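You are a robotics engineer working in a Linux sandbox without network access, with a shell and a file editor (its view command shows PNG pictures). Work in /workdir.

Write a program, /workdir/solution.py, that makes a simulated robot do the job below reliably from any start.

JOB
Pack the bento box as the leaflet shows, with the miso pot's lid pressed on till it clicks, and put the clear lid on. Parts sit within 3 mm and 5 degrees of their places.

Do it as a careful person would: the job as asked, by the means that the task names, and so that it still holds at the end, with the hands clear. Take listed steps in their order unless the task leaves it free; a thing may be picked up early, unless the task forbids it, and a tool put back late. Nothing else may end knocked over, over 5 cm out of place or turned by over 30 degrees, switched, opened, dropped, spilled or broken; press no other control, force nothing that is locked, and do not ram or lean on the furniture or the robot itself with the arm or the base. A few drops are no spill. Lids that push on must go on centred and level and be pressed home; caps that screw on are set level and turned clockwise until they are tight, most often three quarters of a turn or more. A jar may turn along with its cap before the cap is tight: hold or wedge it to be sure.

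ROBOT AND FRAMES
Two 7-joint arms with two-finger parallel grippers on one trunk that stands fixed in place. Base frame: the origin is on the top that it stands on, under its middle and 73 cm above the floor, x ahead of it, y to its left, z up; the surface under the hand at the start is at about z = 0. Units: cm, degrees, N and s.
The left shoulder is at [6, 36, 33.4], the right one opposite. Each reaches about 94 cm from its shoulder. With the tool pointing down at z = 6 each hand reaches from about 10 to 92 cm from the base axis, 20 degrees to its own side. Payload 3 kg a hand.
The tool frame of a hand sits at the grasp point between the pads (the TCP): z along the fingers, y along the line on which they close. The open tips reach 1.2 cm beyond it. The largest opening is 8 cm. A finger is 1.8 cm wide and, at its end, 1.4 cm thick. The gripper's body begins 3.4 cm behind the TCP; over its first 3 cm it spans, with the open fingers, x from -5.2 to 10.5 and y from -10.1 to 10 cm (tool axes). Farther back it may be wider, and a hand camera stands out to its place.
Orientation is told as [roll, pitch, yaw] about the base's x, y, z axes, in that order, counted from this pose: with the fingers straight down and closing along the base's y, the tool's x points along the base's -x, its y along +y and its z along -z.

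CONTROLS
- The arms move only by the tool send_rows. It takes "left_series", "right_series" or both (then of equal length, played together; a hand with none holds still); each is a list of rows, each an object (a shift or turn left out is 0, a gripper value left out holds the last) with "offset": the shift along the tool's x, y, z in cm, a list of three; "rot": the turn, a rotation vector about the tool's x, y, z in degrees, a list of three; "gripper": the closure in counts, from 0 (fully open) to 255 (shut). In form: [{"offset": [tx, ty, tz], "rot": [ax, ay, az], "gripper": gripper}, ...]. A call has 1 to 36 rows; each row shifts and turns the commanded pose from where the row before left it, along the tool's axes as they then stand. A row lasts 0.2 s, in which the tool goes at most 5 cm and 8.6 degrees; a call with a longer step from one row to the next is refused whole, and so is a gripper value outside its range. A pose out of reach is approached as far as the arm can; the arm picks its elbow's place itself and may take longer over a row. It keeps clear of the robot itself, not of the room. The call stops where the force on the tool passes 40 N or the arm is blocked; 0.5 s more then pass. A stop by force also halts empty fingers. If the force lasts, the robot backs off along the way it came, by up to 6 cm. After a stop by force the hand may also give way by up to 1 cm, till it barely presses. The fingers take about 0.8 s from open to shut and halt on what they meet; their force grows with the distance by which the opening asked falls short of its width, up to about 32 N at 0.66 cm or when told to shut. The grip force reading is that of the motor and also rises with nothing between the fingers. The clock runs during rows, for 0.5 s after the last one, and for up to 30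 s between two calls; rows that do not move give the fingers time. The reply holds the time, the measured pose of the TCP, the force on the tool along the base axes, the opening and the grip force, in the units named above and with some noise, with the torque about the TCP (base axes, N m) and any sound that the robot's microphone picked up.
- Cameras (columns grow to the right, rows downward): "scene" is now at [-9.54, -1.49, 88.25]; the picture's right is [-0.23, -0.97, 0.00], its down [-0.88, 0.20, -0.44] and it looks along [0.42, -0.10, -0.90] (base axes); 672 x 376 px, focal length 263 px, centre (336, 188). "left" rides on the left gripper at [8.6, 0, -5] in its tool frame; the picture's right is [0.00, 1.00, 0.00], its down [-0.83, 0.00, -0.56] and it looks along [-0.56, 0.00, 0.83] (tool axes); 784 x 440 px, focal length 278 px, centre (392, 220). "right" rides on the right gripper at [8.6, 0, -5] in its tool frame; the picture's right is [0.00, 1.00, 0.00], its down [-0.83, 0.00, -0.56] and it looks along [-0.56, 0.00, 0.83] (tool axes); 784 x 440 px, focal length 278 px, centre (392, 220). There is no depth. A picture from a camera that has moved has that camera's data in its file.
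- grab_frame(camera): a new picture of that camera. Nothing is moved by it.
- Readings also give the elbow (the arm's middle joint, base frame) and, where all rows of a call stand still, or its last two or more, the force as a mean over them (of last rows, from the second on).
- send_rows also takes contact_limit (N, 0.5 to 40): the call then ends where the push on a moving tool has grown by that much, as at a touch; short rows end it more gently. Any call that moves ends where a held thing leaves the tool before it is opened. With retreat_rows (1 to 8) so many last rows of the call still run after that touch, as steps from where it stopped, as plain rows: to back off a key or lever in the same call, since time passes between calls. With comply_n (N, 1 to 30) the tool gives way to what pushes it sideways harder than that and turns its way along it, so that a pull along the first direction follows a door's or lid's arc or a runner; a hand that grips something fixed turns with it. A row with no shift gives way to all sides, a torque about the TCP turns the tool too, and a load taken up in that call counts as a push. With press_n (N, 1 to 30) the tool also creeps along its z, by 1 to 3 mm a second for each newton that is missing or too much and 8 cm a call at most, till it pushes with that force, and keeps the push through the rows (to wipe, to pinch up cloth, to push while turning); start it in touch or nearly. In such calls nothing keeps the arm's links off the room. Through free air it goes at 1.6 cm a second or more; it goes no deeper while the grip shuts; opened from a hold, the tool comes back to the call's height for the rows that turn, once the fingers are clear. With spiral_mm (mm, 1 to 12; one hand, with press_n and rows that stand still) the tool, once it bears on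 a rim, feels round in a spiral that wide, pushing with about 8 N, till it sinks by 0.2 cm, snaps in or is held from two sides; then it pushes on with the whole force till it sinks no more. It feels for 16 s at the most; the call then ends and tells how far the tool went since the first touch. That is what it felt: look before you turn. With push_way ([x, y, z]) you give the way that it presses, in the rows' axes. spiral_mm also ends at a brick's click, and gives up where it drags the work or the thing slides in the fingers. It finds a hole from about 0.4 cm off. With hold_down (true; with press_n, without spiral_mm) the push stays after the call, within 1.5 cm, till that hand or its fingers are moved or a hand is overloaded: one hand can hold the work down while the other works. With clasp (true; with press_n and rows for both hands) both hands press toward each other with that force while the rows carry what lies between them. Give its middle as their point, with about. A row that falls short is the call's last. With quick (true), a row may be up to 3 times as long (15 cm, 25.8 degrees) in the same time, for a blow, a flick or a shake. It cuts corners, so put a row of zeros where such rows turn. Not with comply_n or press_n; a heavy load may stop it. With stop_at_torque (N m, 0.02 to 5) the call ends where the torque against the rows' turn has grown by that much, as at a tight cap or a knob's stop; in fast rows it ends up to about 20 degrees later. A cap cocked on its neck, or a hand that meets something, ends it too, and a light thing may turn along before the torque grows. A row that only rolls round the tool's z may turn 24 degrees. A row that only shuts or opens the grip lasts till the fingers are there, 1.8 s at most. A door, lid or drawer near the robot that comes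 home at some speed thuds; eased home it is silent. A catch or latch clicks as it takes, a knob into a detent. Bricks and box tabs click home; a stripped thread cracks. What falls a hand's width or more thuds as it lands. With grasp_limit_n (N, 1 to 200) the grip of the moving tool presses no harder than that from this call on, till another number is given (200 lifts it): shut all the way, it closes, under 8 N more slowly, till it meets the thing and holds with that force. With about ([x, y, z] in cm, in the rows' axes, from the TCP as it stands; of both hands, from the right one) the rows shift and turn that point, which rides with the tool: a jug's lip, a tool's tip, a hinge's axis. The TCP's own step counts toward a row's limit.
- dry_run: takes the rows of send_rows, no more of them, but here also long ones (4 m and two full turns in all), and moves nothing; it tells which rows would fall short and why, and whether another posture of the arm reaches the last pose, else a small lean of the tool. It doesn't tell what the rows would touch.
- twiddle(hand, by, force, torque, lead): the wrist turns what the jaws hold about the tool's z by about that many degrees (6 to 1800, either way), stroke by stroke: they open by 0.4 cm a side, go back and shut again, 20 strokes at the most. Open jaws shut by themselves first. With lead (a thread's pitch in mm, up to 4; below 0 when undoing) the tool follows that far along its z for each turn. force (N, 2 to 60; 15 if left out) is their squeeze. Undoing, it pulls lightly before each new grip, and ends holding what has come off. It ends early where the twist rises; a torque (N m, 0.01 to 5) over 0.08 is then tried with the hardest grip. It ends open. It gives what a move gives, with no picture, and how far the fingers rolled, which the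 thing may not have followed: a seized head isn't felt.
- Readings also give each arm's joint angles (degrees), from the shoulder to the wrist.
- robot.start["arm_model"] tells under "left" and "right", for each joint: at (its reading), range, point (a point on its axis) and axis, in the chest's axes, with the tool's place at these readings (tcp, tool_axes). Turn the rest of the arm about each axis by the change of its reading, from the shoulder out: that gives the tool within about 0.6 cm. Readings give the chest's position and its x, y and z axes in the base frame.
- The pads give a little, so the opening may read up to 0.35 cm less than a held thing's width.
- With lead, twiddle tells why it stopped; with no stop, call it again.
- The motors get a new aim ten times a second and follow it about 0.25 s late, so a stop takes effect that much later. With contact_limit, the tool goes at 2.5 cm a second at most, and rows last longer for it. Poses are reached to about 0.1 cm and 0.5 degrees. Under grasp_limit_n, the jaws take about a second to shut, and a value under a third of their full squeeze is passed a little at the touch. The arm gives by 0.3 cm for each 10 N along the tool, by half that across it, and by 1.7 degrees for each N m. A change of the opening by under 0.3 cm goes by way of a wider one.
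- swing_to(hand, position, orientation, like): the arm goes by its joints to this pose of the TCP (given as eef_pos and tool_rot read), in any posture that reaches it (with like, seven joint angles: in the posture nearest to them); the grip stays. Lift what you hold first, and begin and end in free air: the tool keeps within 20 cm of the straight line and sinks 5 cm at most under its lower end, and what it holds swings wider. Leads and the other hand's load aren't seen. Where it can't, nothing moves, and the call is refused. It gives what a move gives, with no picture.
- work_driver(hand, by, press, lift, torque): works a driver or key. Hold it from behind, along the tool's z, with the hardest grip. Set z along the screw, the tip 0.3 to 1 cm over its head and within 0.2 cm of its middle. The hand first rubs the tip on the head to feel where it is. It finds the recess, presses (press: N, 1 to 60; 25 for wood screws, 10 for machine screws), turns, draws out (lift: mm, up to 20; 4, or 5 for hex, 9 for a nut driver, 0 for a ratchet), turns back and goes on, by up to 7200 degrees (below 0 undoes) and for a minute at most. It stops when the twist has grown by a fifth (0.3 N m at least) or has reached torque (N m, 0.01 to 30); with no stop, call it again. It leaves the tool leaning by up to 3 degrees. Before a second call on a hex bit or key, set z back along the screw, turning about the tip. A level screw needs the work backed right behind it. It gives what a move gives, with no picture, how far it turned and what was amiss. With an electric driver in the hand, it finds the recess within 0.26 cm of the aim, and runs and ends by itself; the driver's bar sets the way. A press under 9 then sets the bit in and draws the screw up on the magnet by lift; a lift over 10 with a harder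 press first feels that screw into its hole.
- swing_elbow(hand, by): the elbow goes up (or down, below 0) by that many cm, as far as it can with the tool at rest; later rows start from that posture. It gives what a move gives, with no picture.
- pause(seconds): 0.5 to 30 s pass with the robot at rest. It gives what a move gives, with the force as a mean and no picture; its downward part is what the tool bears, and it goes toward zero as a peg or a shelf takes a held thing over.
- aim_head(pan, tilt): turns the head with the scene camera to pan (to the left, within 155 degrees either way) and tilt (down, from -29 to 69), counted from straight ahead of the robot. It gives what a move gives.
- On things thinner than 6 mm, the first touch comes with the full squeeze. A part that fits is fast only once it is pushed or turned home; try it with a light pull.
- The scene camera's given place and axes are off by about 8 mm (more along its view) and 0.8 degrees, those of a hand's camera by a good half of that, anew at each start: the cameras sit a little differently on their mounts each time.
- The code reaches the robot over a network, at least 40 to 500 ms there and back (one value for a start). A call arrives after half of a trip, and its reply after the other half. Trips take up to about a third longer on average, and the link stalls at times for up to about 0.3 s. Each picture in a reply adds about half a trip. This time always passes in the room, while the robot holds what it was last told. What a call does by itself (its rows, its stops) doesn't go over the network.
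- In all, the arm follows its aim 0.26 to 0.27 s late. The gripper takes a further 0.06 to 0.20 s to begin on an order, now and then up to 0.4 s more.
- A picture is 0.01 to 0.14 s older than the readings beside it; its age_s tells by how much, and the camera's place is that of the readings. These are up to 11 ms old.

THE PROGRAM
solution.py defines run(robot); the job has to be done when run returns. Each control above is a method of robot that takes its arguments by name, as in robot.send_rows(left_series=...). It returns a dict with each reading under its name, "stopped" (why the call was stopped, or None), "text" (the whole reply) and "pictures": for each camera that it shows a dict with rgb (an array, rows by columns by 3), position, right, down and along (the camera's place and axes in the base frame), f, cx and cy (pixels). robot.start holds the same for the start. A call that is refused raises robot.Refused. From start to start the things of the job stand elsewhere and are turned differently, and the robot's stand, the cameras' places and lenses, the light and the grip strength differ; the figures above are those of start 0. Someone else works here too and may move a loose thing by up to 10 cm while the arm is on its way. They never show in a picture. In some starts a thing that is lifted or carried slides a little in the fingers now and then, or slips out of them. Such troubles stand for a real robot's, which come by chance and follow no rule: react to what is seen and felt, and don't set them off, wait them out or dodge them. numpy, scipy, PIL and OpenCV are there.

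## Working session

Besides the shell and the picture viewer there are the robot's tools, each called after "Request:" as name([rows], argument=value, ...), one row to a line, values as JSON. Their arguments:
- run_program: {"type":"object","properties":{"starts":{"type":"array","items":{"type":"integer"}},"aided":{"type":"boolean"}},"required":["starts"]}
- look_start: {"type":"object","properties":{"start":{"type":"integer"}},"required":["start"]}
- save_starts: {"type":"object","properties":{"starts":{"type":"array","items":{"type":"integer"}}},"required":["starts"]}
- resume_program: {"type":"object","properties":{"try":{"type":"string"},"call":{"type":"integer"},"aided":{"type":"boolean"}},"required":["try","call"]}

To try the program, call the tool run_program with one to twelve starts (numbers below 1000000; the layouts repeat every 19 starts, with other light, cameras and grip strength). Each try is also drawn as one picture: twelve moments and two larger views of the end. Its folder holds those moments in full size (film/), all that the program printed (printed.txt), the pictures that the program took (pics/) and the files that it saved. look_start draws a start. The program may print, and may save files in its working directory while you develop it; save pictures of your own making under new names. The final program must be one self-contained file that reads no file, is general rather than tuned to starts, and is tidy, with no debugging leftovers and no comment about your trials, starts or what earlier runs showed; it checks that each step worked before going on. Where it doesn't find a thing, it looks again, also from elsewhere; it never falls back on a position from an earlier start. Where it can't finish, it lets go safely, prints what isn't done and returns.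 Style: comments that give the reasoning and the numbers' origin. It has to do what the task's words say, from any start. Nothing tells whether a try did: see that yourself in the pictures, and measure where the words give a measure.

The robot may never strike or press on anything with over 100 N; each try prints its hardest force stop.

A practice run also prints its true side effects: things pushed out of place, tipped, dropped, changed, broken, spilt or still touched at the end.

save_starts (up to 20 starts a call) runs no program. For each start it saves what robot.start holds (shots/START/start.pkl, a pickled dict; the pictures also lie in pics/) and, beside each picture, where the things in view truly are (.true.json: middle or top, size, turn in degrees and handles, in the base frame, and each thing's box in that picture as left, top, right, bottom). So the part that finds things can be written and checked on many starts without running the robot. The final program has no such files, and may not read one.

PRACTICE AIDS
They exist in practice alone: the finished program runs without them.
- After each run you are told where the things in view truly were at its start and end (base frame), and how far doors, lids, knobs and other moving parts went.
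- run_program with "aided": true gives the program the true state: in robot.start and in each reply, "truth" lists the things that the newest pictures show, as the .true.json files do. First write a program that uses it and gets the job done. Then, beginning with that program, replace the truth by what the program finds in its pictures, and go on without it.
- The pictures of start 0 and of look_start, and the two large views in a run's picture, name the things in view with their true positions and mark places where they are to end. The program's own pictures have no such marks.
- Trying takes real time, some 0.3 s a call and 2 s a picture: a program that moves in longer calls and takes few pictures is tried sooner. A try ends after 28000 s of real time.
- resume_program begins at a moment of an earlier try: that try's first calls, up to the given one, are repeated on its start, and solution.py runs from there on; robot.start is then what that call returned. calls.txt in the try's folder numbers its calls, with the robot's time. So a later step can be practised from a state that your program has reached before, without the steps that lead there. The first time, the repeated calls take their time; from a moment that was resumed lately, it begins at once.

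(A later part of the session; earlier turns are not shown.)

```bash
cd /workdir && sed -n 420,830p src/30_job.py
```

```text
        level, sureness = max(measured, key=lambda entry: entry[1])
        return level if sureness > SURE else pose

    def find(self, thing):
        """Looks for a thing that is not where it was: round that place, then all over."""
        part, thing.place = thing.part, None
        note('   FIND', part.name)  # DEV
        # The clear lid may lie on the box, and hide it.
        if part is not CLEAR_LID:
            self.locate_box()
        if thing.fallen and self.examine(thing, thing.middle):
            return
        for station in (None, *STATIONS):
            view = self.look_from(*station) if station else self.look_down_on(thing.middle, 27)
            radius = 0.75 * view.position[2]
            sureness, pose = self.seek(view, thing, view.position, radius)
            if self.believable(sureness, pose) and not thing.fallen:
                thing.pose = pose
                note('   found', pose, sureness, DEV.error(part, pose))  # DEV
                return
            score, pose = best_pose(self.clues([view], thing), part, view.position, radius)
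            note('   search', '%.2f' % score, middle_of(part, pose), DEV.lying(part, pose))  # DEV
            if score > FAINT.get(part, 0.55) and self.examine(thing, middle_of(part, pose)):
                return
        self.survey()

    def obstacles(self, but):
        return np.vstack([wall_points(BOX, self.box), wall_points(BOX, self.box, 0.4)]
                         + [wall_points(thing.part, thing.pose) for thing in self.things if thing is not but])

    def free_spots(self, thing):
        """Poses on the board or table with room all round, where both hands reach; the nearest first."""
        view = self.look_from(32, 18, 30, self.arm.sign * 45.0)
        xs, ys = np.arange(12, 48, 0.25), np.arange(-30, 40, 0.25)
        spots = []
        for paint, z in (('board', BOARD), ('table', 0.0)):
            bare = cv2.blur(view.from_above(view.paint(paint) * view.clear, xs, ys, z), (3, 3)) > 0.5
            room = cv2.distanceTransform(np.pad(bare, 1).astype(np.uint8), cv2.DIST_L2, 5)[1:-1, 1:-1] * 0.25
            spots += [np.array([xs[i], ys[j], z, self.box[3]])
                      for i, j in np.argwhere(room[::6, ::6] > 3.6) * 6]
        return sorted(spots, key=lambda spot: apart(spot, thing.pose) + 30 * sum(
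            max(0, 3 - arm.ease(np.r_[spot[:2], TRAVEL + 1, 90 * arm.sign, 0, 0])) for arm in self.arms.values()))


# ------------------------------------------------------------------ the job

class Packer(Table):

    def __init__(self, robot):
        super().__init__(robot)
        self.origin = None     # the grip by which the load was taken up
        self.capped = False    # whether the pot's lid has clicked
        self.corrections = 0   # how often a packed thing has been touched again
        self.shaken = False    # whether a mishap may have disturbed what is packed

    def grips(self, arm, thing, pitches, deepest):
        """Ways for this arm to grip a thing from above, clear of all else."""
        part, pose = thing.part, thing.pose
        obstacles = self.obstacles(thing)
        tight = covers(BOX, self.box, pose)
        if part is CLEAR_LID:
            turns = {turn: (6.0, 1.2)[turn % 180 == 0] for turn in (0, 90, 180, 270)}
        elif part.period == 180:
            turns = {turn: part.size[turn % 180 == 0] for turn in (0, 90, 180, 270)}
        else:
            turns = {turn: part.size[1] for turn in range(0, 360, 15)}
        # In the box there may be room only for a shallower, narrower grip.
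        sizes = [(bite, spare) for bite in np.arange(deepest, 0.24, -0.15)[:9 if tight else 1]
                 for spare in ((2.0,) if part is CLEAR_LID else (1.4, 0.8, 0.45))]
        for pitch, (turn, width) in product(pitches, turns.items()):
            for bite, spare in sizes if width < 7 else []:
                height = part.size[2] - bite + TIP * np.cos(np.radians(pitch))
                tool = np.r_[compose(pose, np.array([0, 0, height, turn])), pitch, 0]
                tool[:2] += heading(tool[3]) * 0.8 * np.sin(np.radians(pitch))
                tool[3] = arm.yaw_for(tool, tool[3])
                if min(arm.ease(tool), arm.ease(raised(tool, TRAVEL + 1)), arm.base_gap(tool) - 9.5) < 0:
                    break
                shifted = (tool + np.r_[shift * heading(tool[3] + 90), 0, 0, 0, 0]
                           for shift in ((0, 0.1, -0.1, 0.2, -0.2) if tight else (0,)))
                tool = next((t for t in shifted if clearance(t, width + spare, obstacles) > 0.11), None)
                if tool is not None:
                    yield Grip(arm, tool, width, width + spare)
                    break

    def puts(self, grip, thing, goal):
        """Poses of the tool that set the thing at `goal`, the fingers closing across the box."""
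        part, held = thing.part, relative(grip.tool[:4], thing.pose)
        if part.period == 0:
            yaws = [goal[3] + held[3], goal[3] + held[3] + 180]
        elif part is CLEAR_LID or part in DIVIDERS or abs(wrap(held[3], 180)) < 1:
            yaws = [goal[3], goal[3] + 180][:360 // part.period]
        else:
            yaws = []
        if part is OMELETTE and yaws:
            yaws = [thing.pose[3] + wrap(goal[3] - thing.pose[3], 180)]
        for yaw in yaws:
            tool = tool_to_put(np.append(goal[:3], yaw), held, grip.tool)
            tool[3] = grip.arm.yaw_for(tool, tool[3])
            yield tool

    def any_grips(self, arm, thing):
        """Ways for this arm to grip a thing however it lies.

        The hand can lean by -33 to 50 degrees, and roll by 23, before its body is as low as its tips.
        """
        part, obstacles, ground = thing.part, self.obstacles(thing), surface(thing.part, thing.pose)[:, 2].min()
        angles, widths, points = zip(*holds(part))
        turns = (attitude(thing.pose) * Rotation.from_euler('ZXY', angles, degrees=True)).as_euler('ZYX', degrees=True)
        # How far the tips go past the point that they meet, and how much wider they are opened.
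        sizes = list(product([depth for depth in (1.3, 0.9, 0.6, 0.35, 0.15) if depth < part.size[2] / 2 + 0.2],
                             (1.6, 1.0, 0.6)))
        for turn, width, point in zip(turns, widths, points):
            tool = np.r_[placed(thing.pose, point), turn]
            tool[3] = arm.yaw_for(tool, tool[3])
            if not (-34 < tool[4] < 51 and abs(tool[5]) < 23) or min(arm.ease(tool), arm.base_gap(tool) - 9.5) < 0:
                continue
            for depth, spare in sizes:
                deep, opening = np.r_[placed(tool, [0, 0, TIP - depth]), tool[3:]], width + spare
                if lowest_tip(deep, opening) > ground - 0.1 and all(
                        clearance(drawn_back(deep, by), opening, obstacles) > 0.11 for by in (0, 1.5, 3)):
                    flaw = 30 * (1.3 - depth) + 2 * abs(tool[5]) + 4 * abs(point[0])
                    yield Grip(arm, deep, width, opening, flaw + RANDOM.uniform(0, 10))
                    break

    def righting_puts(self, grip, thing, spots, obstacles):
        """(grip, put) for setting a thing down at each spot, as nearly upright as the hand can lean there.

        Let go within 35 degrees of upright, it drops onto its foot; from upside down it takes two goes.
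        """
        arm, held = grip.arm, relative(grip.tool, thing.pose)
        up = frame(held)[:3, 2]
        ideal = np.clip(bearing([up[2], -up[0]]), -35, 55)
        for spot, turn in product(spots, range(0, 360, 180 if thing.part.large else 90)):
            for pitch in ideal * np.array([1, 0.9, 0.8, 0.5]):
                put = np.r_[0, 0, 0, arm.yaw_for(spot, spot[3] + turn), pitch, 0]
                end = compose(put, held)
                lowest = min(surface(thing.part, end)[:, 2].min(), lowest_tip(put, grip.opening))
                put[:3] = spot[:3] - np.append(middle_of(thing.part, end)[:2], lowest)
                if clearance(put, grip.opening, obstacles) > 0.3:
                    yield grip._replace(flaw=grip.flaw + 6 * max(tilt(end) - 12, 0) + apart(spot, spots[0])), put
                    break

    def effort(self, grip, put):
        """How awkward a grip and its put are; infinite if out of reach."""
        arm, tool = grip.arm, grip.tool
        ease = min(arm.ease(pose) for pose in (tool, put, raised(put, max(put[2], TRAVEL + 1))))
        if ease < 0:
            return np.inf
        return (grip.flaw + 60 * (arm.side == 'left') + 2 * abs(tool[4]) - 30 * (grip.opening - grip.width)
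                + 60 * max(0, 2 - ease) + 30 * max(0, 11.5 - arm.base_gap(tool))
                + 0.2 * abs(put[3] - tool[3]) + 0.2 * abs(put[3] - 90 * arm.sign))

    def choose(self, options):
        """The easiest of the (grip, put) options that the robot confirms to be in reach."""
        ranked = sorted(((self.effort(*option), k) for k, option in enumerate(options)))
        for cost, k in ranked[:20]:
            grip, put = options[k]
            if cost < np.inf:
                arm = grip.arm
                self.use(arm)
                if arm.can_follow(*arm.route(arm.aim, grip.tool), *arm.route(grip.tool, put)):
                    return grip, put
                note('   no', arm.side, grip.tool, put, arm.base_gap(grip.tool))  # DEV
        return None

    def plan(self, thing, goal):
        """The (grip, put) that takes an upright thing straight to `goal`, if there is one."""
        part = thing.part
        pitches = (0, 15, 25, 33, 40) if part is CLEAR_LID else (0,)
        # The fingers don't fit into a cup, and a fall of over 2 mm rolls the lumpy meatball
        # over. So it is held as high as will do: 1.2 mm higher, it would work its way out.
        bite = 1.24 if part is MEATBALL and not thing.fallen else part.bite
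        return self.choose([(grip, put) for arm in self.arms.values()
                            for grip in self.grips(arm, thing, pitches, bite)
                            for put in self.puts(grip, thing, goal)])

    def hover(self, tool, grip):
        if self.arm.travel(raised(tool, max(tool[2] + HOVER, 7.2)), opening=grip.opening):
            return True
        self.arm.lift_elbow(0)
        return False

    def sight(self, thing, grip):
        """Brings the hand over a thing. Gives the grip's pose, or None if the thing has moved."""
        part, planned = thing.part, thing.pose.copy()
        # A long thing, or one in the box, shows well only from above; the close
        # look then just has to tell that nothing has moved since.
        large, boxed = part.large, covers(BOX, self.box, planned)
        seen = True
        if part in DIVIDERS:
            seen = self.see_divider(thing)
        elif large:
            seen = self.see(self.look_from(*planned[:2], 24, wrap(planned[3] + 90, 180)), thing)
        elif boxed:
            seen = self.inspect(thing)
        if seen and apart(thing.pose, planned) < 1.0:
            if not self.hover(tool_to_put(thing.pose, relative(grip.tool[:4], planned), grip.tool), grip):
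                return None
            view = self.look()
            if not boxed and (large or not self.see(view, thing)):
                # A look too slanting to measure by may still show the outline where it was.
                pose, agreement = fit(view, part, thing.pose, reach=0.3)
                note('   hover', relative(thing.pose, pose), agreement)  # DEV
                aside = abs(relative(thing.pose, pose)[1]) if large else apart(thing.pose, pose)
                seen = agreement > 0.25 and aside < 0.35
        if not seen:
            self.find(thing)
        elif apart(thing.pose, planned) < 1.0 and abs(thing.pose[3] - planned[3]) < 10:
            return tool_to_put(thing.pose, relative(grip.tool[:4], planned), grip.tool)
        return None

    def close_on(self, thing, grip, tool, above):
        """Comes down from `above` and shuts the fingers. Tells whether they hold the thing."""
        arm, part = self.arm, thing.part
        if abs(arm.opening - grip.opening) > 0.12:
            arm.open_to(grip.opening)
        # A tumbled thing is known less well, and the tips may meet the ground first.
        slack = 0.35 * thing.tumbled
        if (arm.feel_to(above) and arm.trim(above, 0.05 if covers(BOX, self.box, tool) else 0.12)
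                and (arm.feel_to(tool) or arm.at[2] < tool[2] + 0.2 + slack or arm.feel_to(tool))):
            arm.trim(tool, 0.15, 0.05 if part is MEATBALL else 0.12)
            arm.shut(part.force)
            note('   shut', arm.at - tool, arm.opening)  # DEV
            # The pads give, so the opening reads up to 0.35 less than the width.
            arm.holding = max(grip.width - 0.5 - slack, 0.15) < arm.opening < grip.width + 0.25 + slack
        self.origin = grip._replace(tool=arm.at.copy())
        if not arm.holding:
            note('   MISSED', arm.at - tool, arm.opening, DEV.mark(self, 'missed'))  # DEV
            arm.open_to(grip.opening)
            arm.rise()
            self.find(thing)
        return arm.holding

    def take(self, thing, grip):
        """Grips a thing. Gives its pose in the tool's frame, or None if it has to be planned anew."""
        arm, part = self.arm, thing.part
        if thing.tumbled:
            above = drawn_back(grip.tool, 3.0)
            taken = self.hover(above - [0, 0, 2, 0, 0, 0], grip) and self.close_on(thing, grip, grip.tool, above)
            return relative(arm.at, thing.pose) if taken else None
        tool = self.sight(thing, grip)
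        if tool is None:
            return None
        # In the box the fingers first have to pass between wall and divider.
        above = RIM + TIP + 0.2 if covers(BOX, self.box, tool) else thing.pose[2] + part.size[2] + TIP + 0.5
        if not self.close_on(thing, grip, tool, raised(tool, above)):
            return None
        # The fingers have centred and squared it; along them it is where it was seen.
        held = relative(arm.at[:4], thing.pose)
        held[1] = 0
        if part.period == 180:
            held[3] -= wrap(held[3], 90)
        if part is CLEAR_LID:
            self.draw_out(thing)
            self.origin.tool[:2] = arm.at[:2]
        thing.pose = compose(self.origin.tool[:4], held)
        thing.home = thing.pose.copy()
        return held

    def draw_out(self, thing):
        """An arm's base bulges to 10 cm from its axis, and would catch the edge of what lies under it."""
        arm, edge = self.arm, wall_points(thing.part, thing.pose)[:, :2]
        away = min((point - shoulder[:2] for point in edge for shoulder in SHOULDERS.values()), key=np.linalg.norm)
        if np.linalg.norm(away) < 10.7:
            shift = heading(bearing(away)) * 10.7 - away
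            arm.move(raised(arm.aim, arm.aim[2] + 0.3), arm.aim + np.r_[shift, 0.3, 0, 0, 0], step=0.4)

    def hangs_level(self, held):
        """Whether the clear lid is seen to hang level. Sets its height and turn in `held` to those seen."""
        tool = self.arm.at[:4]
        pose, agreement = fit(self.look(), CLEAR_LID, compose(tool, held), (0, 1, 2, 3), 0.5, strict=False)
        note('   hangs', relative(tool, pose) - held, agreement, DEV.slide(self.arm, CLEAR_LID, held))  # DEV
        if agreement > 0.3:
            held[2:] = relative(tool, pose)[2:]
        return agreement > 0.3

    def lift(self, height):
        """Raises the load gently and straight up, so that it doesn't swing in the light grip."""
        arm = self.arm
        return arm.move(raised(arm.aim, height), step=0.5) and arm.holding

    def carry(self, part, held, place, put):
        """Carries the load over its place in the box, wherever that is by then.

        Gives the tool's pose that sets it down, or None if it did not get there.
        """
        arm = self.arm
        height = RIM + (4.0 if part is CLEAR_LID else 1.3) - held[2]
        if not self.lift(height) or part is CLEAR_LID and not self.hangs_level(held):
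            return None
        for fresh in (False, True):
            tool = tool_to_put(compose(self.box, place), held, put)
            if not (arm.travel(raised(tool, height), height, step=1.5) and arm.holding):
                return None
            if part is CLEAR_LID:
                # The box can't be measured through it.
                return tool_to_put(compose(self.box, place), held, put) if self.hangs_level(held) else None
            if fresh or self.box_still(self.look()):
                note('   carried', arm.opening, None if fresh else DEV.slide(arm, part, held))  # DEV
                return tool
            self.locate_box()

    def bring(self, thing, place):
        """One attempt to bring a thing to its place in the box. Tells whether it was put there."""
        part, goal = thing.part, compose(self.box, place)
        if thing.tumbled and part in DIVIDERS:
            held, put = self.rescue(thing, goal)
        else:
            grip, put = not thing.tumbled and self.plan(thing, goal) or (None, None)
            note('BRING', part.name, thing.pose, *((grip.arm.side, grip.tool, '%.2f' % grip.opening, 'put', put) if grip else ['fetch']))  # DEV
            held = self.take(thing, grip) if grip else self.fetch(thing)
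        if held is None:
            return False
        arm = self.arm
        # The plan has settled which way round the thing goes in.
        turn = put[3] + held[3] - goal[3]
        place = place + [0, 0, 0, turn - (wrap(turn, part.period) if part.period else 0)]
        # It stays level if the hand keeps the pitch at which it really gripped.
        put[4] = arm.at[4]
        # A divider that doesn't go in may have slid along the fingers.
        for slide in (0, 0.4, -0.4, 0) if part in DIVIDERS else (0,) if part is CLEAR_LID else (0, 0):
            tool = self.carry(part, held + [slide, 0, 0, 0], place, put)
            if tool is not None and self.put_in(part, tool):
                thing.pose = compose(self.box, place)
                return True
            if tool is None or not arm.holding:
                break
            note('   BLOCKED', arm.at - tool, DEV.mark(self, 'blocked'))  # DEV
            arm.move(raised(arm.aim, tool[2] - place[2] + RIM + 1.5), step=2.0)
            if part is not CLEAR_LID:
                self.locate_box()
        self.recover(thing)
        return False

    def recover(self, thing):
        """After a carry that failed: puts the load back if it is still held, and finds out where it is."""
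        arm, self.shaken = self.arm, True
        if arm.holding:
            self.put_back()
        else:
            note('   LOST', arm.at, arm.opening, DEV.mark(self, 'lost'))  # DEV
            thing.pose, thing.fallen = np.r_[arm.at[:2], 0, 0], True
            arm.rise()
        if thing.fallen:
            self.find(thing)
        else:
            self.locate_box()

    def fetch(self, thing):
        """Brings a thing that has tumbled, or that no upright hand gets, to where it can be taken as usual."""
        part, obstacles = thing.part, self.obstacles(thing)
        spots = [thing.home] if part is CLEAR_LID else self.free_spots(thing)[:60:5]
        options = []
        for arm in self.arms.values() if spots and spots[0] is not None else ():
            # How well a grip rights the thing hardly depends on the spot.
            ranked = sorted(self.any_grips(arm, thing), key=lambda grip: grip.flaw + 2 * abs(grip.tool[4])
                            + 6 * max(self.leftover(grip, thing) - 12, 0))
            options += [option for grip in ranked[:12] for option in self.righting_puts(grip, thing, spots, obstacles)]
        choice = self.choose(options)
        if not choice:
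            return self.drag_free(thing)
        (grip, put), arm, height = choice, self.arm, 13 if part.large else TRAVEL + 1
        end = compose(put, relative(grip.tool, thing.pose))
        note('RIGHTING', arm.side, grip.tool, '%.2f' % grip.opening, 'put', put, 'end tilt %.0f' % tilt(end))  # DEV
        if self.take(thing, grip) is None:
            return None
        if not (self.lift(max(height, arm.aim[2] + 3)) and arm.travel(raised(put, height), step=1.5)
                and self.set_down(put, 0)):
            return self.recover(thing)
        thing.pose = end if thing.fallen else end[:4]
        return self.find(thing) if thing.fallen else None

    @staticmethod
    def leftover(grip, thing):
        """The least tilt that leaning the hand can leave a thing with."""
        held = relative(grip.tool, thing.pose)
        up = frame(held)[:3, 2]
        return tilt(compose(np.r_[0, 0, 0, 0, np.clip(bearing([up[2], -up[0]]), -35, 55), 0], held))

    def drag_free(self, thing):
        """Presses on the top of a thing that is hemmed in, and slides it to where it has more room."""
        body, obstacles, middle = surface(thing.part, thing.pose), self.obstacles(thing), thing.middle
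        shift = min(2.0 * heading(np.arange(0, 360, 20)).T,
                    key=lambda shift: np.exp(-cdist(body[:, :2] + shift, obstacles[:, :2]).min(1)).sum())
        top = body[np.hypot(*(body - middle)[:, :2].T) < 2.6, 2].max()
        turn = max((0, 45, -45, 90), key=lambda turn: clearance(
            np.r_[middle[:2], top + TIP, self.box[3] + turn, 0, 0], 0, obstacles))
        note('   DRAG', thing.part.name, middle, shift, turn)  # DEV
        self.slide(middle, top, np.append(shift, 0), 0, turn, depth=1.2)
        self.shaken |= covers(BOX, self.box, middle)
        self.find(thing)

    def rescue(self, thing, goal):
        """Gets a fallen divider into the usual grip. Gives its pose in the tool's frame and the put, or two Nones.

        One that lies flat can only be gripped across its width, so the other hand takes it over.
        """
        part, options = thing.part, []
        for arm in self.arms.values():
            for grip in self.any_grips(arm, thing):
                held = relative(grip.tool, thing.pose)
                if tilt(held) < 45:
                    options += [(grip, put) for put in self.slot_puts(arm, held[:4], goal)]
                else:
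                    options += [(grip, self.meeting(arm, part, held))]
        choice = self.choose(options)
        if not choice:
            return self.drag_free(thing), None
        grip, put = choice
        note('BRING', part.name, thing.pose, grip.arm.side, grip.tool, '%.2f' % grip.opening, 'put', put, 'rescue')  # DEV
        standing = tilt(relative(grip.tool, thing.pose)) < 45
```

```bash
cd /workdir && sed -n 830,1241p src/30_job.py
```

```text
        standing = tilt(relative(grip.tool, thing.pose)) < 45
        if not standing:
            # The other hand will need its camera set.
            self.use(self.other)
            self.use(grip.arm)
        held, arm = self.take(thing, grip), self.arm
        if held is None:
            return None, None
        # The fingers have centred and squared it.
        held[3:] -= wrap(held[3:], 90)
        held[1] -= middle_of(part, held)[1]
        if self.lift(max(14, arm.aim[2] + 5)):
            if standing and arm.move(arm.aim * [1, 1, 1, 1, 0, 0]) and arm.holding:
                return held[:4], put
            held = None if standing else self.hand_over(part, held, put)
            if held is not None:
                return held, max(self.slot_puts(self.arm, held, goal), key=self.arm.ease)
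        return self.recover(thing), None

    @staticmethod
    def slot_puts(arm, held, goal):
        for turn in (0, 180):
            put = tool_to_put(goal + [0, 0, 0, turn], held, np.zeros(6))
            put[3] = arm.yaw_for(put, put[3])
            yield put

    @staticmethod
    def meeting(arm, part, held):
        """The tool's pose that holds a divider out with its top edge towards the other arm; each hand rolls half way."""
        roll = arm.sign * tilt(held) / 2
        tool = max((np.r_[0, 0, 0, 0, 0, roll], np.r_[0, 0, 0, 180 * arm.sign, 0, -roll]),
                   key=lambda tool: arm.sign * frame(compose(tool, held))[1, 2])
        tool[:3] = MEETING - middle_of(part, compose(tool, held))
        return tool

    def hand_over(self, part, held, meeting):
        """Passes a divider to the other hand. Gives its pose in that hand's frame, or None."""
        giver, taker = self.arm, self.other
        # It is turned only there, where its ends are clear of the leaflet.
        if not (giver.move(np.r_[meeting[:3], giver.aim[3:]], meeting, step=1.5) and giver.trim(meeting)
                and giver.holding):
            return None
        divider, behind = compose(giver.at, held), part.size[2] - part.bite + TIP
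        tool = min((compose(divider, np.array([0, 0, behind, turn])) for turn in (0, 180)), key=lambda tool: abs(tool[3]))
        if (taker.move(drawn_back(tool, 12), drawn_back(tool, 3), opening=2.4) and taker.trim(drawn_back(tool, 3))
                and taker.feel_to(tool) and taker.trim(tool)):
            taker.shut(part.force)
            taker.holding = 0.15 < taker.opening < 0.65
        note('   HAND OVER', taker.at - tool, taker.opening, taker.force, giver.at - meeting)  # DEV
        held = relative(taker.at, divider)
        leaver = giver if taker.holding else taker
        leaver.open_to(leaver.opening + 1.6)
        leaver.move(drawn_back(leaver.aim, 8), step=1.5)
        leaver.park()
        if leaver is taker:
            return None
        self.arm = taker
        self.origin = Grip(taker, np.r_[self.origin.tool[:2], behind, taker.yaw_for(self.origin.tool, self.origin.tool[3]), 0, 0], 0, 0)
        if not (taker.move(taker.aim * [1, 1, 1, 1, 0, 0]) and taker.holding):
            return None
        return np.array([held[0], 0, held[2], held[3] - wrap(held[3], 180)])

    def put_in(self, part, tool):
        """Lowers the load into its place and lets go. Keeps hold of it if it is blocked."""
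        if part in DIVIDERS:
            return self.slot_in(part, tool)
        if part is POT_LID and not self.capped:
            return self.cap(tool)
        if part is CLEAR_LID:
            return self.cover(tool)
        if part in BALLS:
            # The tips have to stay clear of the cup's rim, or they would drag it as they open.
            return self.set_down(tool, max(CUP_RIM + TIP + 0.07 - tool[2], 0), level=0.05)
        return self.set_down(tool, part.drop)

    def release(self, by=None):
        """Opens no wider than there is room for in the box, and lifts the hand clear."""
        arm = self.arm
        arm.open_to(arm.opening + (by or (0.44 if arm.opening > 4 else 0.8)))
        arm.rise()

    def set_down(self, tool, drop, level=0.12):
        arm = self.arm
        low, near = raised(tool, tool[2] + drop), raised(tool, tool[2] + drop + 0.4)
        if arm.feel_to(near) and arm.trim(near, 0.1) and arm.feel_to(low, step=0.25):
            arm.trim(low, 0.06, level)
        note('   down', arm.at - tool)  # DEV
        # A thing that has slid down in the fingers lands early; what
        # else it could come down on is at least 2 cm higher.
        if not arm.holding or arm.at[2] > near[2] + 0.4:
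            return False
        self.release()
        return True

    def put_back(self):
        """Sets the load down where it was taken from."""
        arm, tool = self.arm, self.origin.tool
        note('   PUT BACK')  # DEV
        arm.travel(raised(tool, TRAVEL + 1), step=3.0)
        arm.feel_to(raised(tool, tool[2] + 3))
        arm.trim(raised(tool, tool[2] + 3))
        arm.feel_to(tool)
        self.release()

    def press(self, spot, top, force):
        """Presses on a top with the shut finger tips. Gives how much too high they found it."""
        arm = self.arm
        # A leaning hand touches with the lower edge of its tips, which are 1.8 wide.
        tip = tool_axes(*arm.aim[3:]) @ [-0.9 * np.clip(arm.aim[4] / 10, -1, 1), 0, TIP]
        tool = np.r_[np.append(spot[:2], top) - tip, arm.aim[3:]]
        arm.move(raised(tool, arm.aim[2]), opening=0)
        arm.shut(200)
        arm.feel_to(raised(tool, tool[2] - 0.6), 3, 0.3)
        arm.feel_to(raised(tool, tool[2] - 1.6), force, 0.2)
        excess = arm.at[2] - tool[2]
        note('   pressed', excess)  # DEV
        arm.rise()
        return excess

    def slot_in(self, part, tool):
        """A divider has only 1 mm of play at each end, so it goes in one end first.

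        That end is dipped below the rim and slid against the wall, which nudges the light
        box along; the other end then has all the play. The gap between the ribs is felt for.
        """
        arm = self.arm
        along, across = (np.append(heading(tool[3] + turn), 0) for turn in (0, 90))
        corner = np.append(self.box[:2], FLOOR) + part.size[0] / 2 * along

        def pose(slide, height, tilt=0.0, aside=0.0):
            tilted = swung(tool, corner, tilt * across)
            tilted[:3] += slide * along + aside * across + [0, 0, height - FLOOR]
            return tilted

        def reach(goal):
            # A push of over 3 N on an end would turn the divider in the fingers.
            free = arm.feel_to(goal, 2.2, 0.3) or arm.feel_to(goal, 2.2, 0.3)
            note('   slot', free, (arm.at - goal)[:3] @ np.array([along, across, [0, 0, 1]]).T, '%.2f' % (arm.at - goal)[3])  # DEV
            return arm.holding and abs(arm.at[2] - goal[2]) < 0.25
        above, dipped = pose(-0.27, RIM + 0.9, 4), RIM - 0.4
        if not (reach(above) and arm.trim(above, 0.05) and reach(pose(-0.27, dipped, 4))
                and reach(pose(0.22, dipped, 4)) and reach(pose(0.22, dipped))):
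            return False
        # The short one is held right above the long one, which the finger tips must not reach.
        lowest = FLOOR if part is LONG_DIVIDER else FLOOR + part.bite + 0.15
        for aside in (0, 0.1, -0.1, 0.2, -0.2):
            note('   aside', aside)  # DEV
            if aside:
                reach(pose(0.14, dipped + 0.1, 0, aside))
                arm.trim(pose(0.14, dipped + 0.1, 0, aside), 0.05)
            if reach(pose(0.14, lowest + 0.7, 0, aside)):
                arm.feel_to(pose(0.14, lowest, 0, aside), 2.2, 0.3)
                self.release()
                if self.press(arm.at, FLOOR + part.size[2], 6) > 0.3:
                    raise Trouble(f'the {part.name} has jammed')
                return True
        return False

    def cap(self, tool):
        """Presses the pot's lid on, and keeps hold of it till it has clicked.

        It drops over the neck within 1 mm, and under 12 N mostly draws the light pot in from 3 mm.
        """
        arm, pot = self.arm, self.seat(POT_LID)
        clicks, height = arm.clicks, arm.aim[2]
        for radius, turn in ((0, 0), *product((0.15, 0.3), (0, 180, 90, 270))):
            # The pot shows just below the lid; a try that failed may have moved it.
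            seen, agreement = fit(self.look(load=1.5), POT, pot.pose, (0, 1))
            note('   pot', seen - pot.pose, agreement, DEV.error(POT, seen))  # DEV
            if agreement > 0.6:
                tool[:2] += seen[:2] - pot.pose[:2]
                pot.pose = seen
            above = tool + np.r_[radius * heading(tool[3] + turn), 1.3, 0, 0, 0]
            if not (arm.feel_to(above) and arm.trim(above, 0.05) and arm.holding):
                return False
            arm.feel_to(raised(above, tool[2] - 0.3), 2, 0.15)
            note('   lid touch', radius, turn, arm.at - tool, arm.clicks)  # DEV
            arm.feel_to(raised(above, tool[2] - 1.0), 12 + 20 * radius, 0.15)
            if arm.clicks > clicks:
                self.capped = True
                self.release()
                return True
            arm.move(raised(arm.aim, height), step=1.0)
        return False

    def cover(self, tool):
        """The clear lid has about 1 mm of play each way, so it goes on one corner first.

        That corner is hooked over the box's from outside and drawn in, which squares the
        light box in it; the other two sides then have all the play as they come down.
        """
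        arm = self.arm
        along, across = (np.append(heading(self.box[3] + turn), 0) for turn in (0, 90))
        corner = placed(self.box, [-12.3, 9.3, COVERED])

        def pose(out, height, end=0.0, side=0.0):
            """`end` and `side` are tilts; 2.5 and 3.2 degrees lift the far skirts by 1 cm."""
            tilted = swung(tool, corner, -end * across - side * along)
            tilted[:3] += out * (across - along) + [0, 0, height - COVERED]
            return tilted
        above = pose(0.45, RIM + 0.6, 2.5, 3.2)
        if not (arm.feel_to(above) and arm.trim(above, 0.08)):
            return False
        # It keeps drawing as it levels out, or the joints' slip of 1 mm would use up the play.
        for stage in ((0.45, RIM - 0.5, 2.5, 3.2), (-0.3, RIM - 0.5, 2.5, 3.2), (-0.42, RIM - 0.5, 2.5),
                      (-0.54, RIM - 0.5), (-0.58, COVERED + 0.2), (-0.5, COVERED - 0.1)):
            free = arm.feel_to(pose(*stage), 5, 0.15)
            note('   cover', stage, free, arm.at - pose(*stage), arm.force)  # DEV
            if not arm.holding or arm.at[2] > pose(*stage)[2] + 0.3:
                return False
        home = arm.at.copy()
        self.release(2.0)
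        # With one side still on the rim, the handle would stand 0.5 higher.
        excess = self.press(self.box[:2] + home[:2] - tool[:2], COVERED + CLEAR_LID.size[2], 12)
        if excess > 0.25:
            arm.move(raised(home, arm.aim[2]), opening=self.origin.opening)
            arm.feel_to(raised(home, home[2] + excess))
            arm.shut(CLEAR_LID.force)
            arm.holding = arm.opening > 0.5
        return abs(excess) <= 0.25

    def reach_in(self, spot, level, opening, turn=0.0):
        """Brings the finger tips to just above `level` over a spot.

        They close across the box, turned by `turn`. Gives the pose that
        has them at that level, or None if they did not get there.
        """
        def pose(arm):
            yaw = arm.yaw_for(spot, self.box[3] + 90 + 90 * arm.sign) + turn
            return np.r_[spot[:2], level + TIP, yaw, 0, 0]
        self.use(min(self.arms.values(),
                     key=lambda arm: (arm.ease(raised(pose(arm), TRAVEL)) < 0, arm is not self.arm)))
        self.corrections += 1
        arm, tool = self.arm, pose(self.arm)
        near = raised(tool, tool[2] + 0.45)
        if arm.travel(raised(tool, max(TRAVEL, near[2] + 1)), opening=opening) and arm.feel_to(near) and arm.trim(near, 0.08):
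            return tool
        return None

    def slide(self, spot, top, shift, opening, turn, depth=0.45):
        """Presses on a top with the finger tips and drags it by `shift` (x, y, turn). Tells whether they found it."""
        tool, arm = self.reach_in(spot, top, opening, turn), self.arm
        touched = tool is not None and not arm.feel_to(raised(tool, tool[2] - depth), 2, 0.15)
        if touched:
            arm.drag(np.r_[shift[:2], 0, shift[2], 0, 0], 3)
        else:  # DEV
            note('   NO NUDGE', arm.at)  # DEV
        arm.rise()
        return touched

    def nudge(self, thing, place):
        """Sets right a thing that is a little off by sliding it.

        There is hardly room to grip it again, and the pads hold better than the lacquer does.
        """
        part, goal = thing.part, compose(self.box, place)
        turn = wrap(goal[3] - thing.pose[3], part.period) if part.period else 0.0
        note('   NUDGE', part.name, relative(self.box, goal)[:2] - relative(self.box, thing.pose)[:2], '%.1f' % turn)  # DEV
        # A cup is pressed on both sides of its rim.
        if self.slide(thing.pose, place[2] + part.size[2], np.append(goal[:2] - thing.pose[:2], turn),
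                      3.9 if part in CUPS else 0, -turn / 2):
            thing.pose = np.r_[goal[:3], thing.pose[3] + turn]

    def shift_ball(self, thing, goal, turn):
        """A ball only rocks when its top is dragged, so it is pinched just above its cup's rim.

        That is above its middle, where more than 3 N would squeeze it out of the fingers.
        """
        note('   PINCH', thing.part.name, relative(self.box, goal)[:2] - relative(self.box, thing.pose)[:2], turn)  # DEV
        tool, arm = self.reach_in(thing.pose, CUP_RIM + 0.07, 3.9, turn), self.arm
        if tool is not None:
            arm.feel_to(tool, 2, 0.15)
            arm.trim(tool, 0.12, 0.05)
            arm.shut(2.5)
            # The fingers have centred it; along them it is where it was seen.
            along = heading(arm.at[3])
            first = arm.opening  # DEV
            end = np.r_[goal[:2] - along * ((thing.pose[:2] - arm.at[:2]) @ along), arm.at[2:]]
            # It is lifted, or it would take its cup along.
            aim, height = arm.aim + end - arm.at, arm.aim[2] + 0.35
            arm.move(raised(arm.aim, height), raised(aim, height), raised(aim, height), aim, step=0.15, contact_limit=2)
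            arm.trim(end, 0.1)
            note('   pinched', first, arm.opening, arm.at - end)  # DEV
            arm.open_to(3.9)
            thing.pose = np.append(goal[:2], thing.pose[2:])
        arm.rise()

    def offset(self, thing, place):
        """How far (cm, degrees) a thing is known to be from a place in the box."""
        offset, period = relative(self.box, thing.pose) - place, thing.part.period
        return np.hypot(*offset[:2]), abs(wrap(offset[3], period)) if period else 0.0

    def within_nudge(self, thing, place):
        part = thing.part
        if thing.tumbled or part in (*DIVIDERS, CLEAR_LID, POT) or part is POT_LID and not self.capped:
            return False
        shift, turn = self.offset(thing, place)
        return shift < 1.5 and abs(thing.pose[2] - place[2]) < 0.3 and (turn < 30 or part is SUSHI)

    def settle(self, thing, place, demand=0.6):
        """Nudges a thing till it is seen within the share `demand` of 3 mm and 5 degrees of its place."""
        part = thing.part
        # Ribs hold the dividers and the rim holds the clear lid; touch has shown them to be home.
        if part in DIVIDERS or part is CLEAR_LID:
            self.locate_box() if part in DIVIDERS else self.look_down_on(self.box, 28, CAMERA_DOWN)  # DEV
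            note('RESULT', part.name, 'true', DEV.result(part, thing.pose, place, self.box))  # DEV
            return True
        # The pictures are good to 0.5 mm and a nudge to 1 mm; the demand eases with each try.
        for attempt, share in enumerate(np.linspace(max(demand, 0.72 * (part in BALLS)), 0.9, 8)):
            if not self.inspect(thing):
                self.find(thing)
                return False
            shift, turn = self.offset(thing, place)
            note('RESULT', part.name, (relative(self.box, thing.pose) - place)[:2], '%.2f %.1f' % (shift, turn), 'true', DEV.result(part, thing.pose, place, self.box))  # DEV
            if not (self.within_nudge(thing, place) or part is POT):
                return False
            if part in BALLS:
                if self.settle_ball(thing, place, 0.3 * share, attempt):
                    return True
            elif part is POT:
                # The fingers keep off the open pot: it is set right by its lid.
                return shift < 0.7
            elif max(shift / 0.3, turn / 5) < share:
                return True
            else:
                self.nudge(thing, place)
        return False

    def settle_ball(self, ball, place, limit, attempt):
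        """Tells whether a ball and its cup are within `limit` of their place and of each other.

        If not, the ball is set into the cup's middle, or the cup is nudged with the ball in it.
        """
        cup = self.seat(ball.part)
        between = relative(self.box, ball.pose) - relative(self.box, cup.pose)
        note('RESULT', cup.part.name, (relative(self.box, cup.pose) - place)[:2], 'd', between[:2], 'true', DEV.result(cup.part, cup.pose, cup.place, self.box))  # DEV
        # The meatball may keep rolling onto another of its lumps; the two then share what is left.
        if apart(ball.pose, cup.pose) > (limit if attempt < 4 else 1.6 * limit):
            self.shift_ball(ball, cup.pose, (0, 25, -25)[attempt % 3])
        elif max(self.offset(each, place)[0] for each in (ball, cup)) > limit:
            self.nudge(cup, cup.place - between * [0.5, 0.5, 0, 0])
            ball.pose = compose(self.box, place + between * [0.5, 0.5, 0, 0])
        else:
            return True
        return False

    def pack_one(self, part, place):
        for attempt in range(12):
            self.arm.lift_elbow()
            thing = min((thing for thing in self.things if thing.part is part and thing.place is None),
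                        key=lambda thing: apart(thing.pose, compose(self.box, place)))
            if self.shaken and not (thing.tumbled or covers(BOX, self.box, thing.pose)):
                self.review()
            aim = place
            if part in BALLS or part is POT_LID and not self.capped:
                # It goes to where its seat really is, which a try that failed may have moved.
                if attempt:
                    self.inspect(self.seat(part))
                aim = np.r_[relative(self.box, self.seat(part).pose)[:2], place[2:]]
            if (self.within_nudge(thing, place) or self.bring(thing, aim)) and self.settle(thing, place):
                thing.place = place
                return
        raise Trouble(f'the {part.name} could not be packed')

    def review(self):
        """Looks the packed food over, till none of it has had to be touched."""
        self.shaken = False
        for demand in (0.68, 0.76, 0.84, 0.9):
            note('REVIEW')  # DEV
            before = self.corrections
            # A filled cup is looked at with its ball, the capped pot by its lid.
            filled = [seat for top, (seat, _) in SEATS.items() if self.packed(top)]
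            for thing in [thing for thing in self.things
                          if thing.place is not None and thing.part not in (*DIVIDERS, *filled)]:
                place = thing.place
                if not self.settle(thing, place, demand):
                    thing.place = None
                    self.corrections += 1
                    self.pack_one(thing.part, place)
            if self.corrections == before:
                break
        self.locate_box()

    def pack(self):
        self.use(self.arms['right'])
        self.find_box()
        self.calibrate()
        self.find_leaflet()
        self.survey()
        for part, place in LEAFLET:
            if part is CLEAR_LID:
                self.review()
            self.pack_one(part, np.array(place, float))

    def withdraw(self):
        if self.arm.holding:
            self.put_back()
        self.arm.park()


def run(robot):
    robot = DEV.wrap(robot)  # DEV
    packer = Packer(robot)
    try:
        packer.pack()
    except (Trouble, robot.Refused) as trouble:
        steps = [part.name for part, _ in LEAFLET]
        for thing in packer.things:
            if thing.place is not None:
                steps.remove(thing.part.name)
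        print(f'Stopped: {trouble}. Not done: {", ".join(steps)}.')
    packer.withdraw()
```

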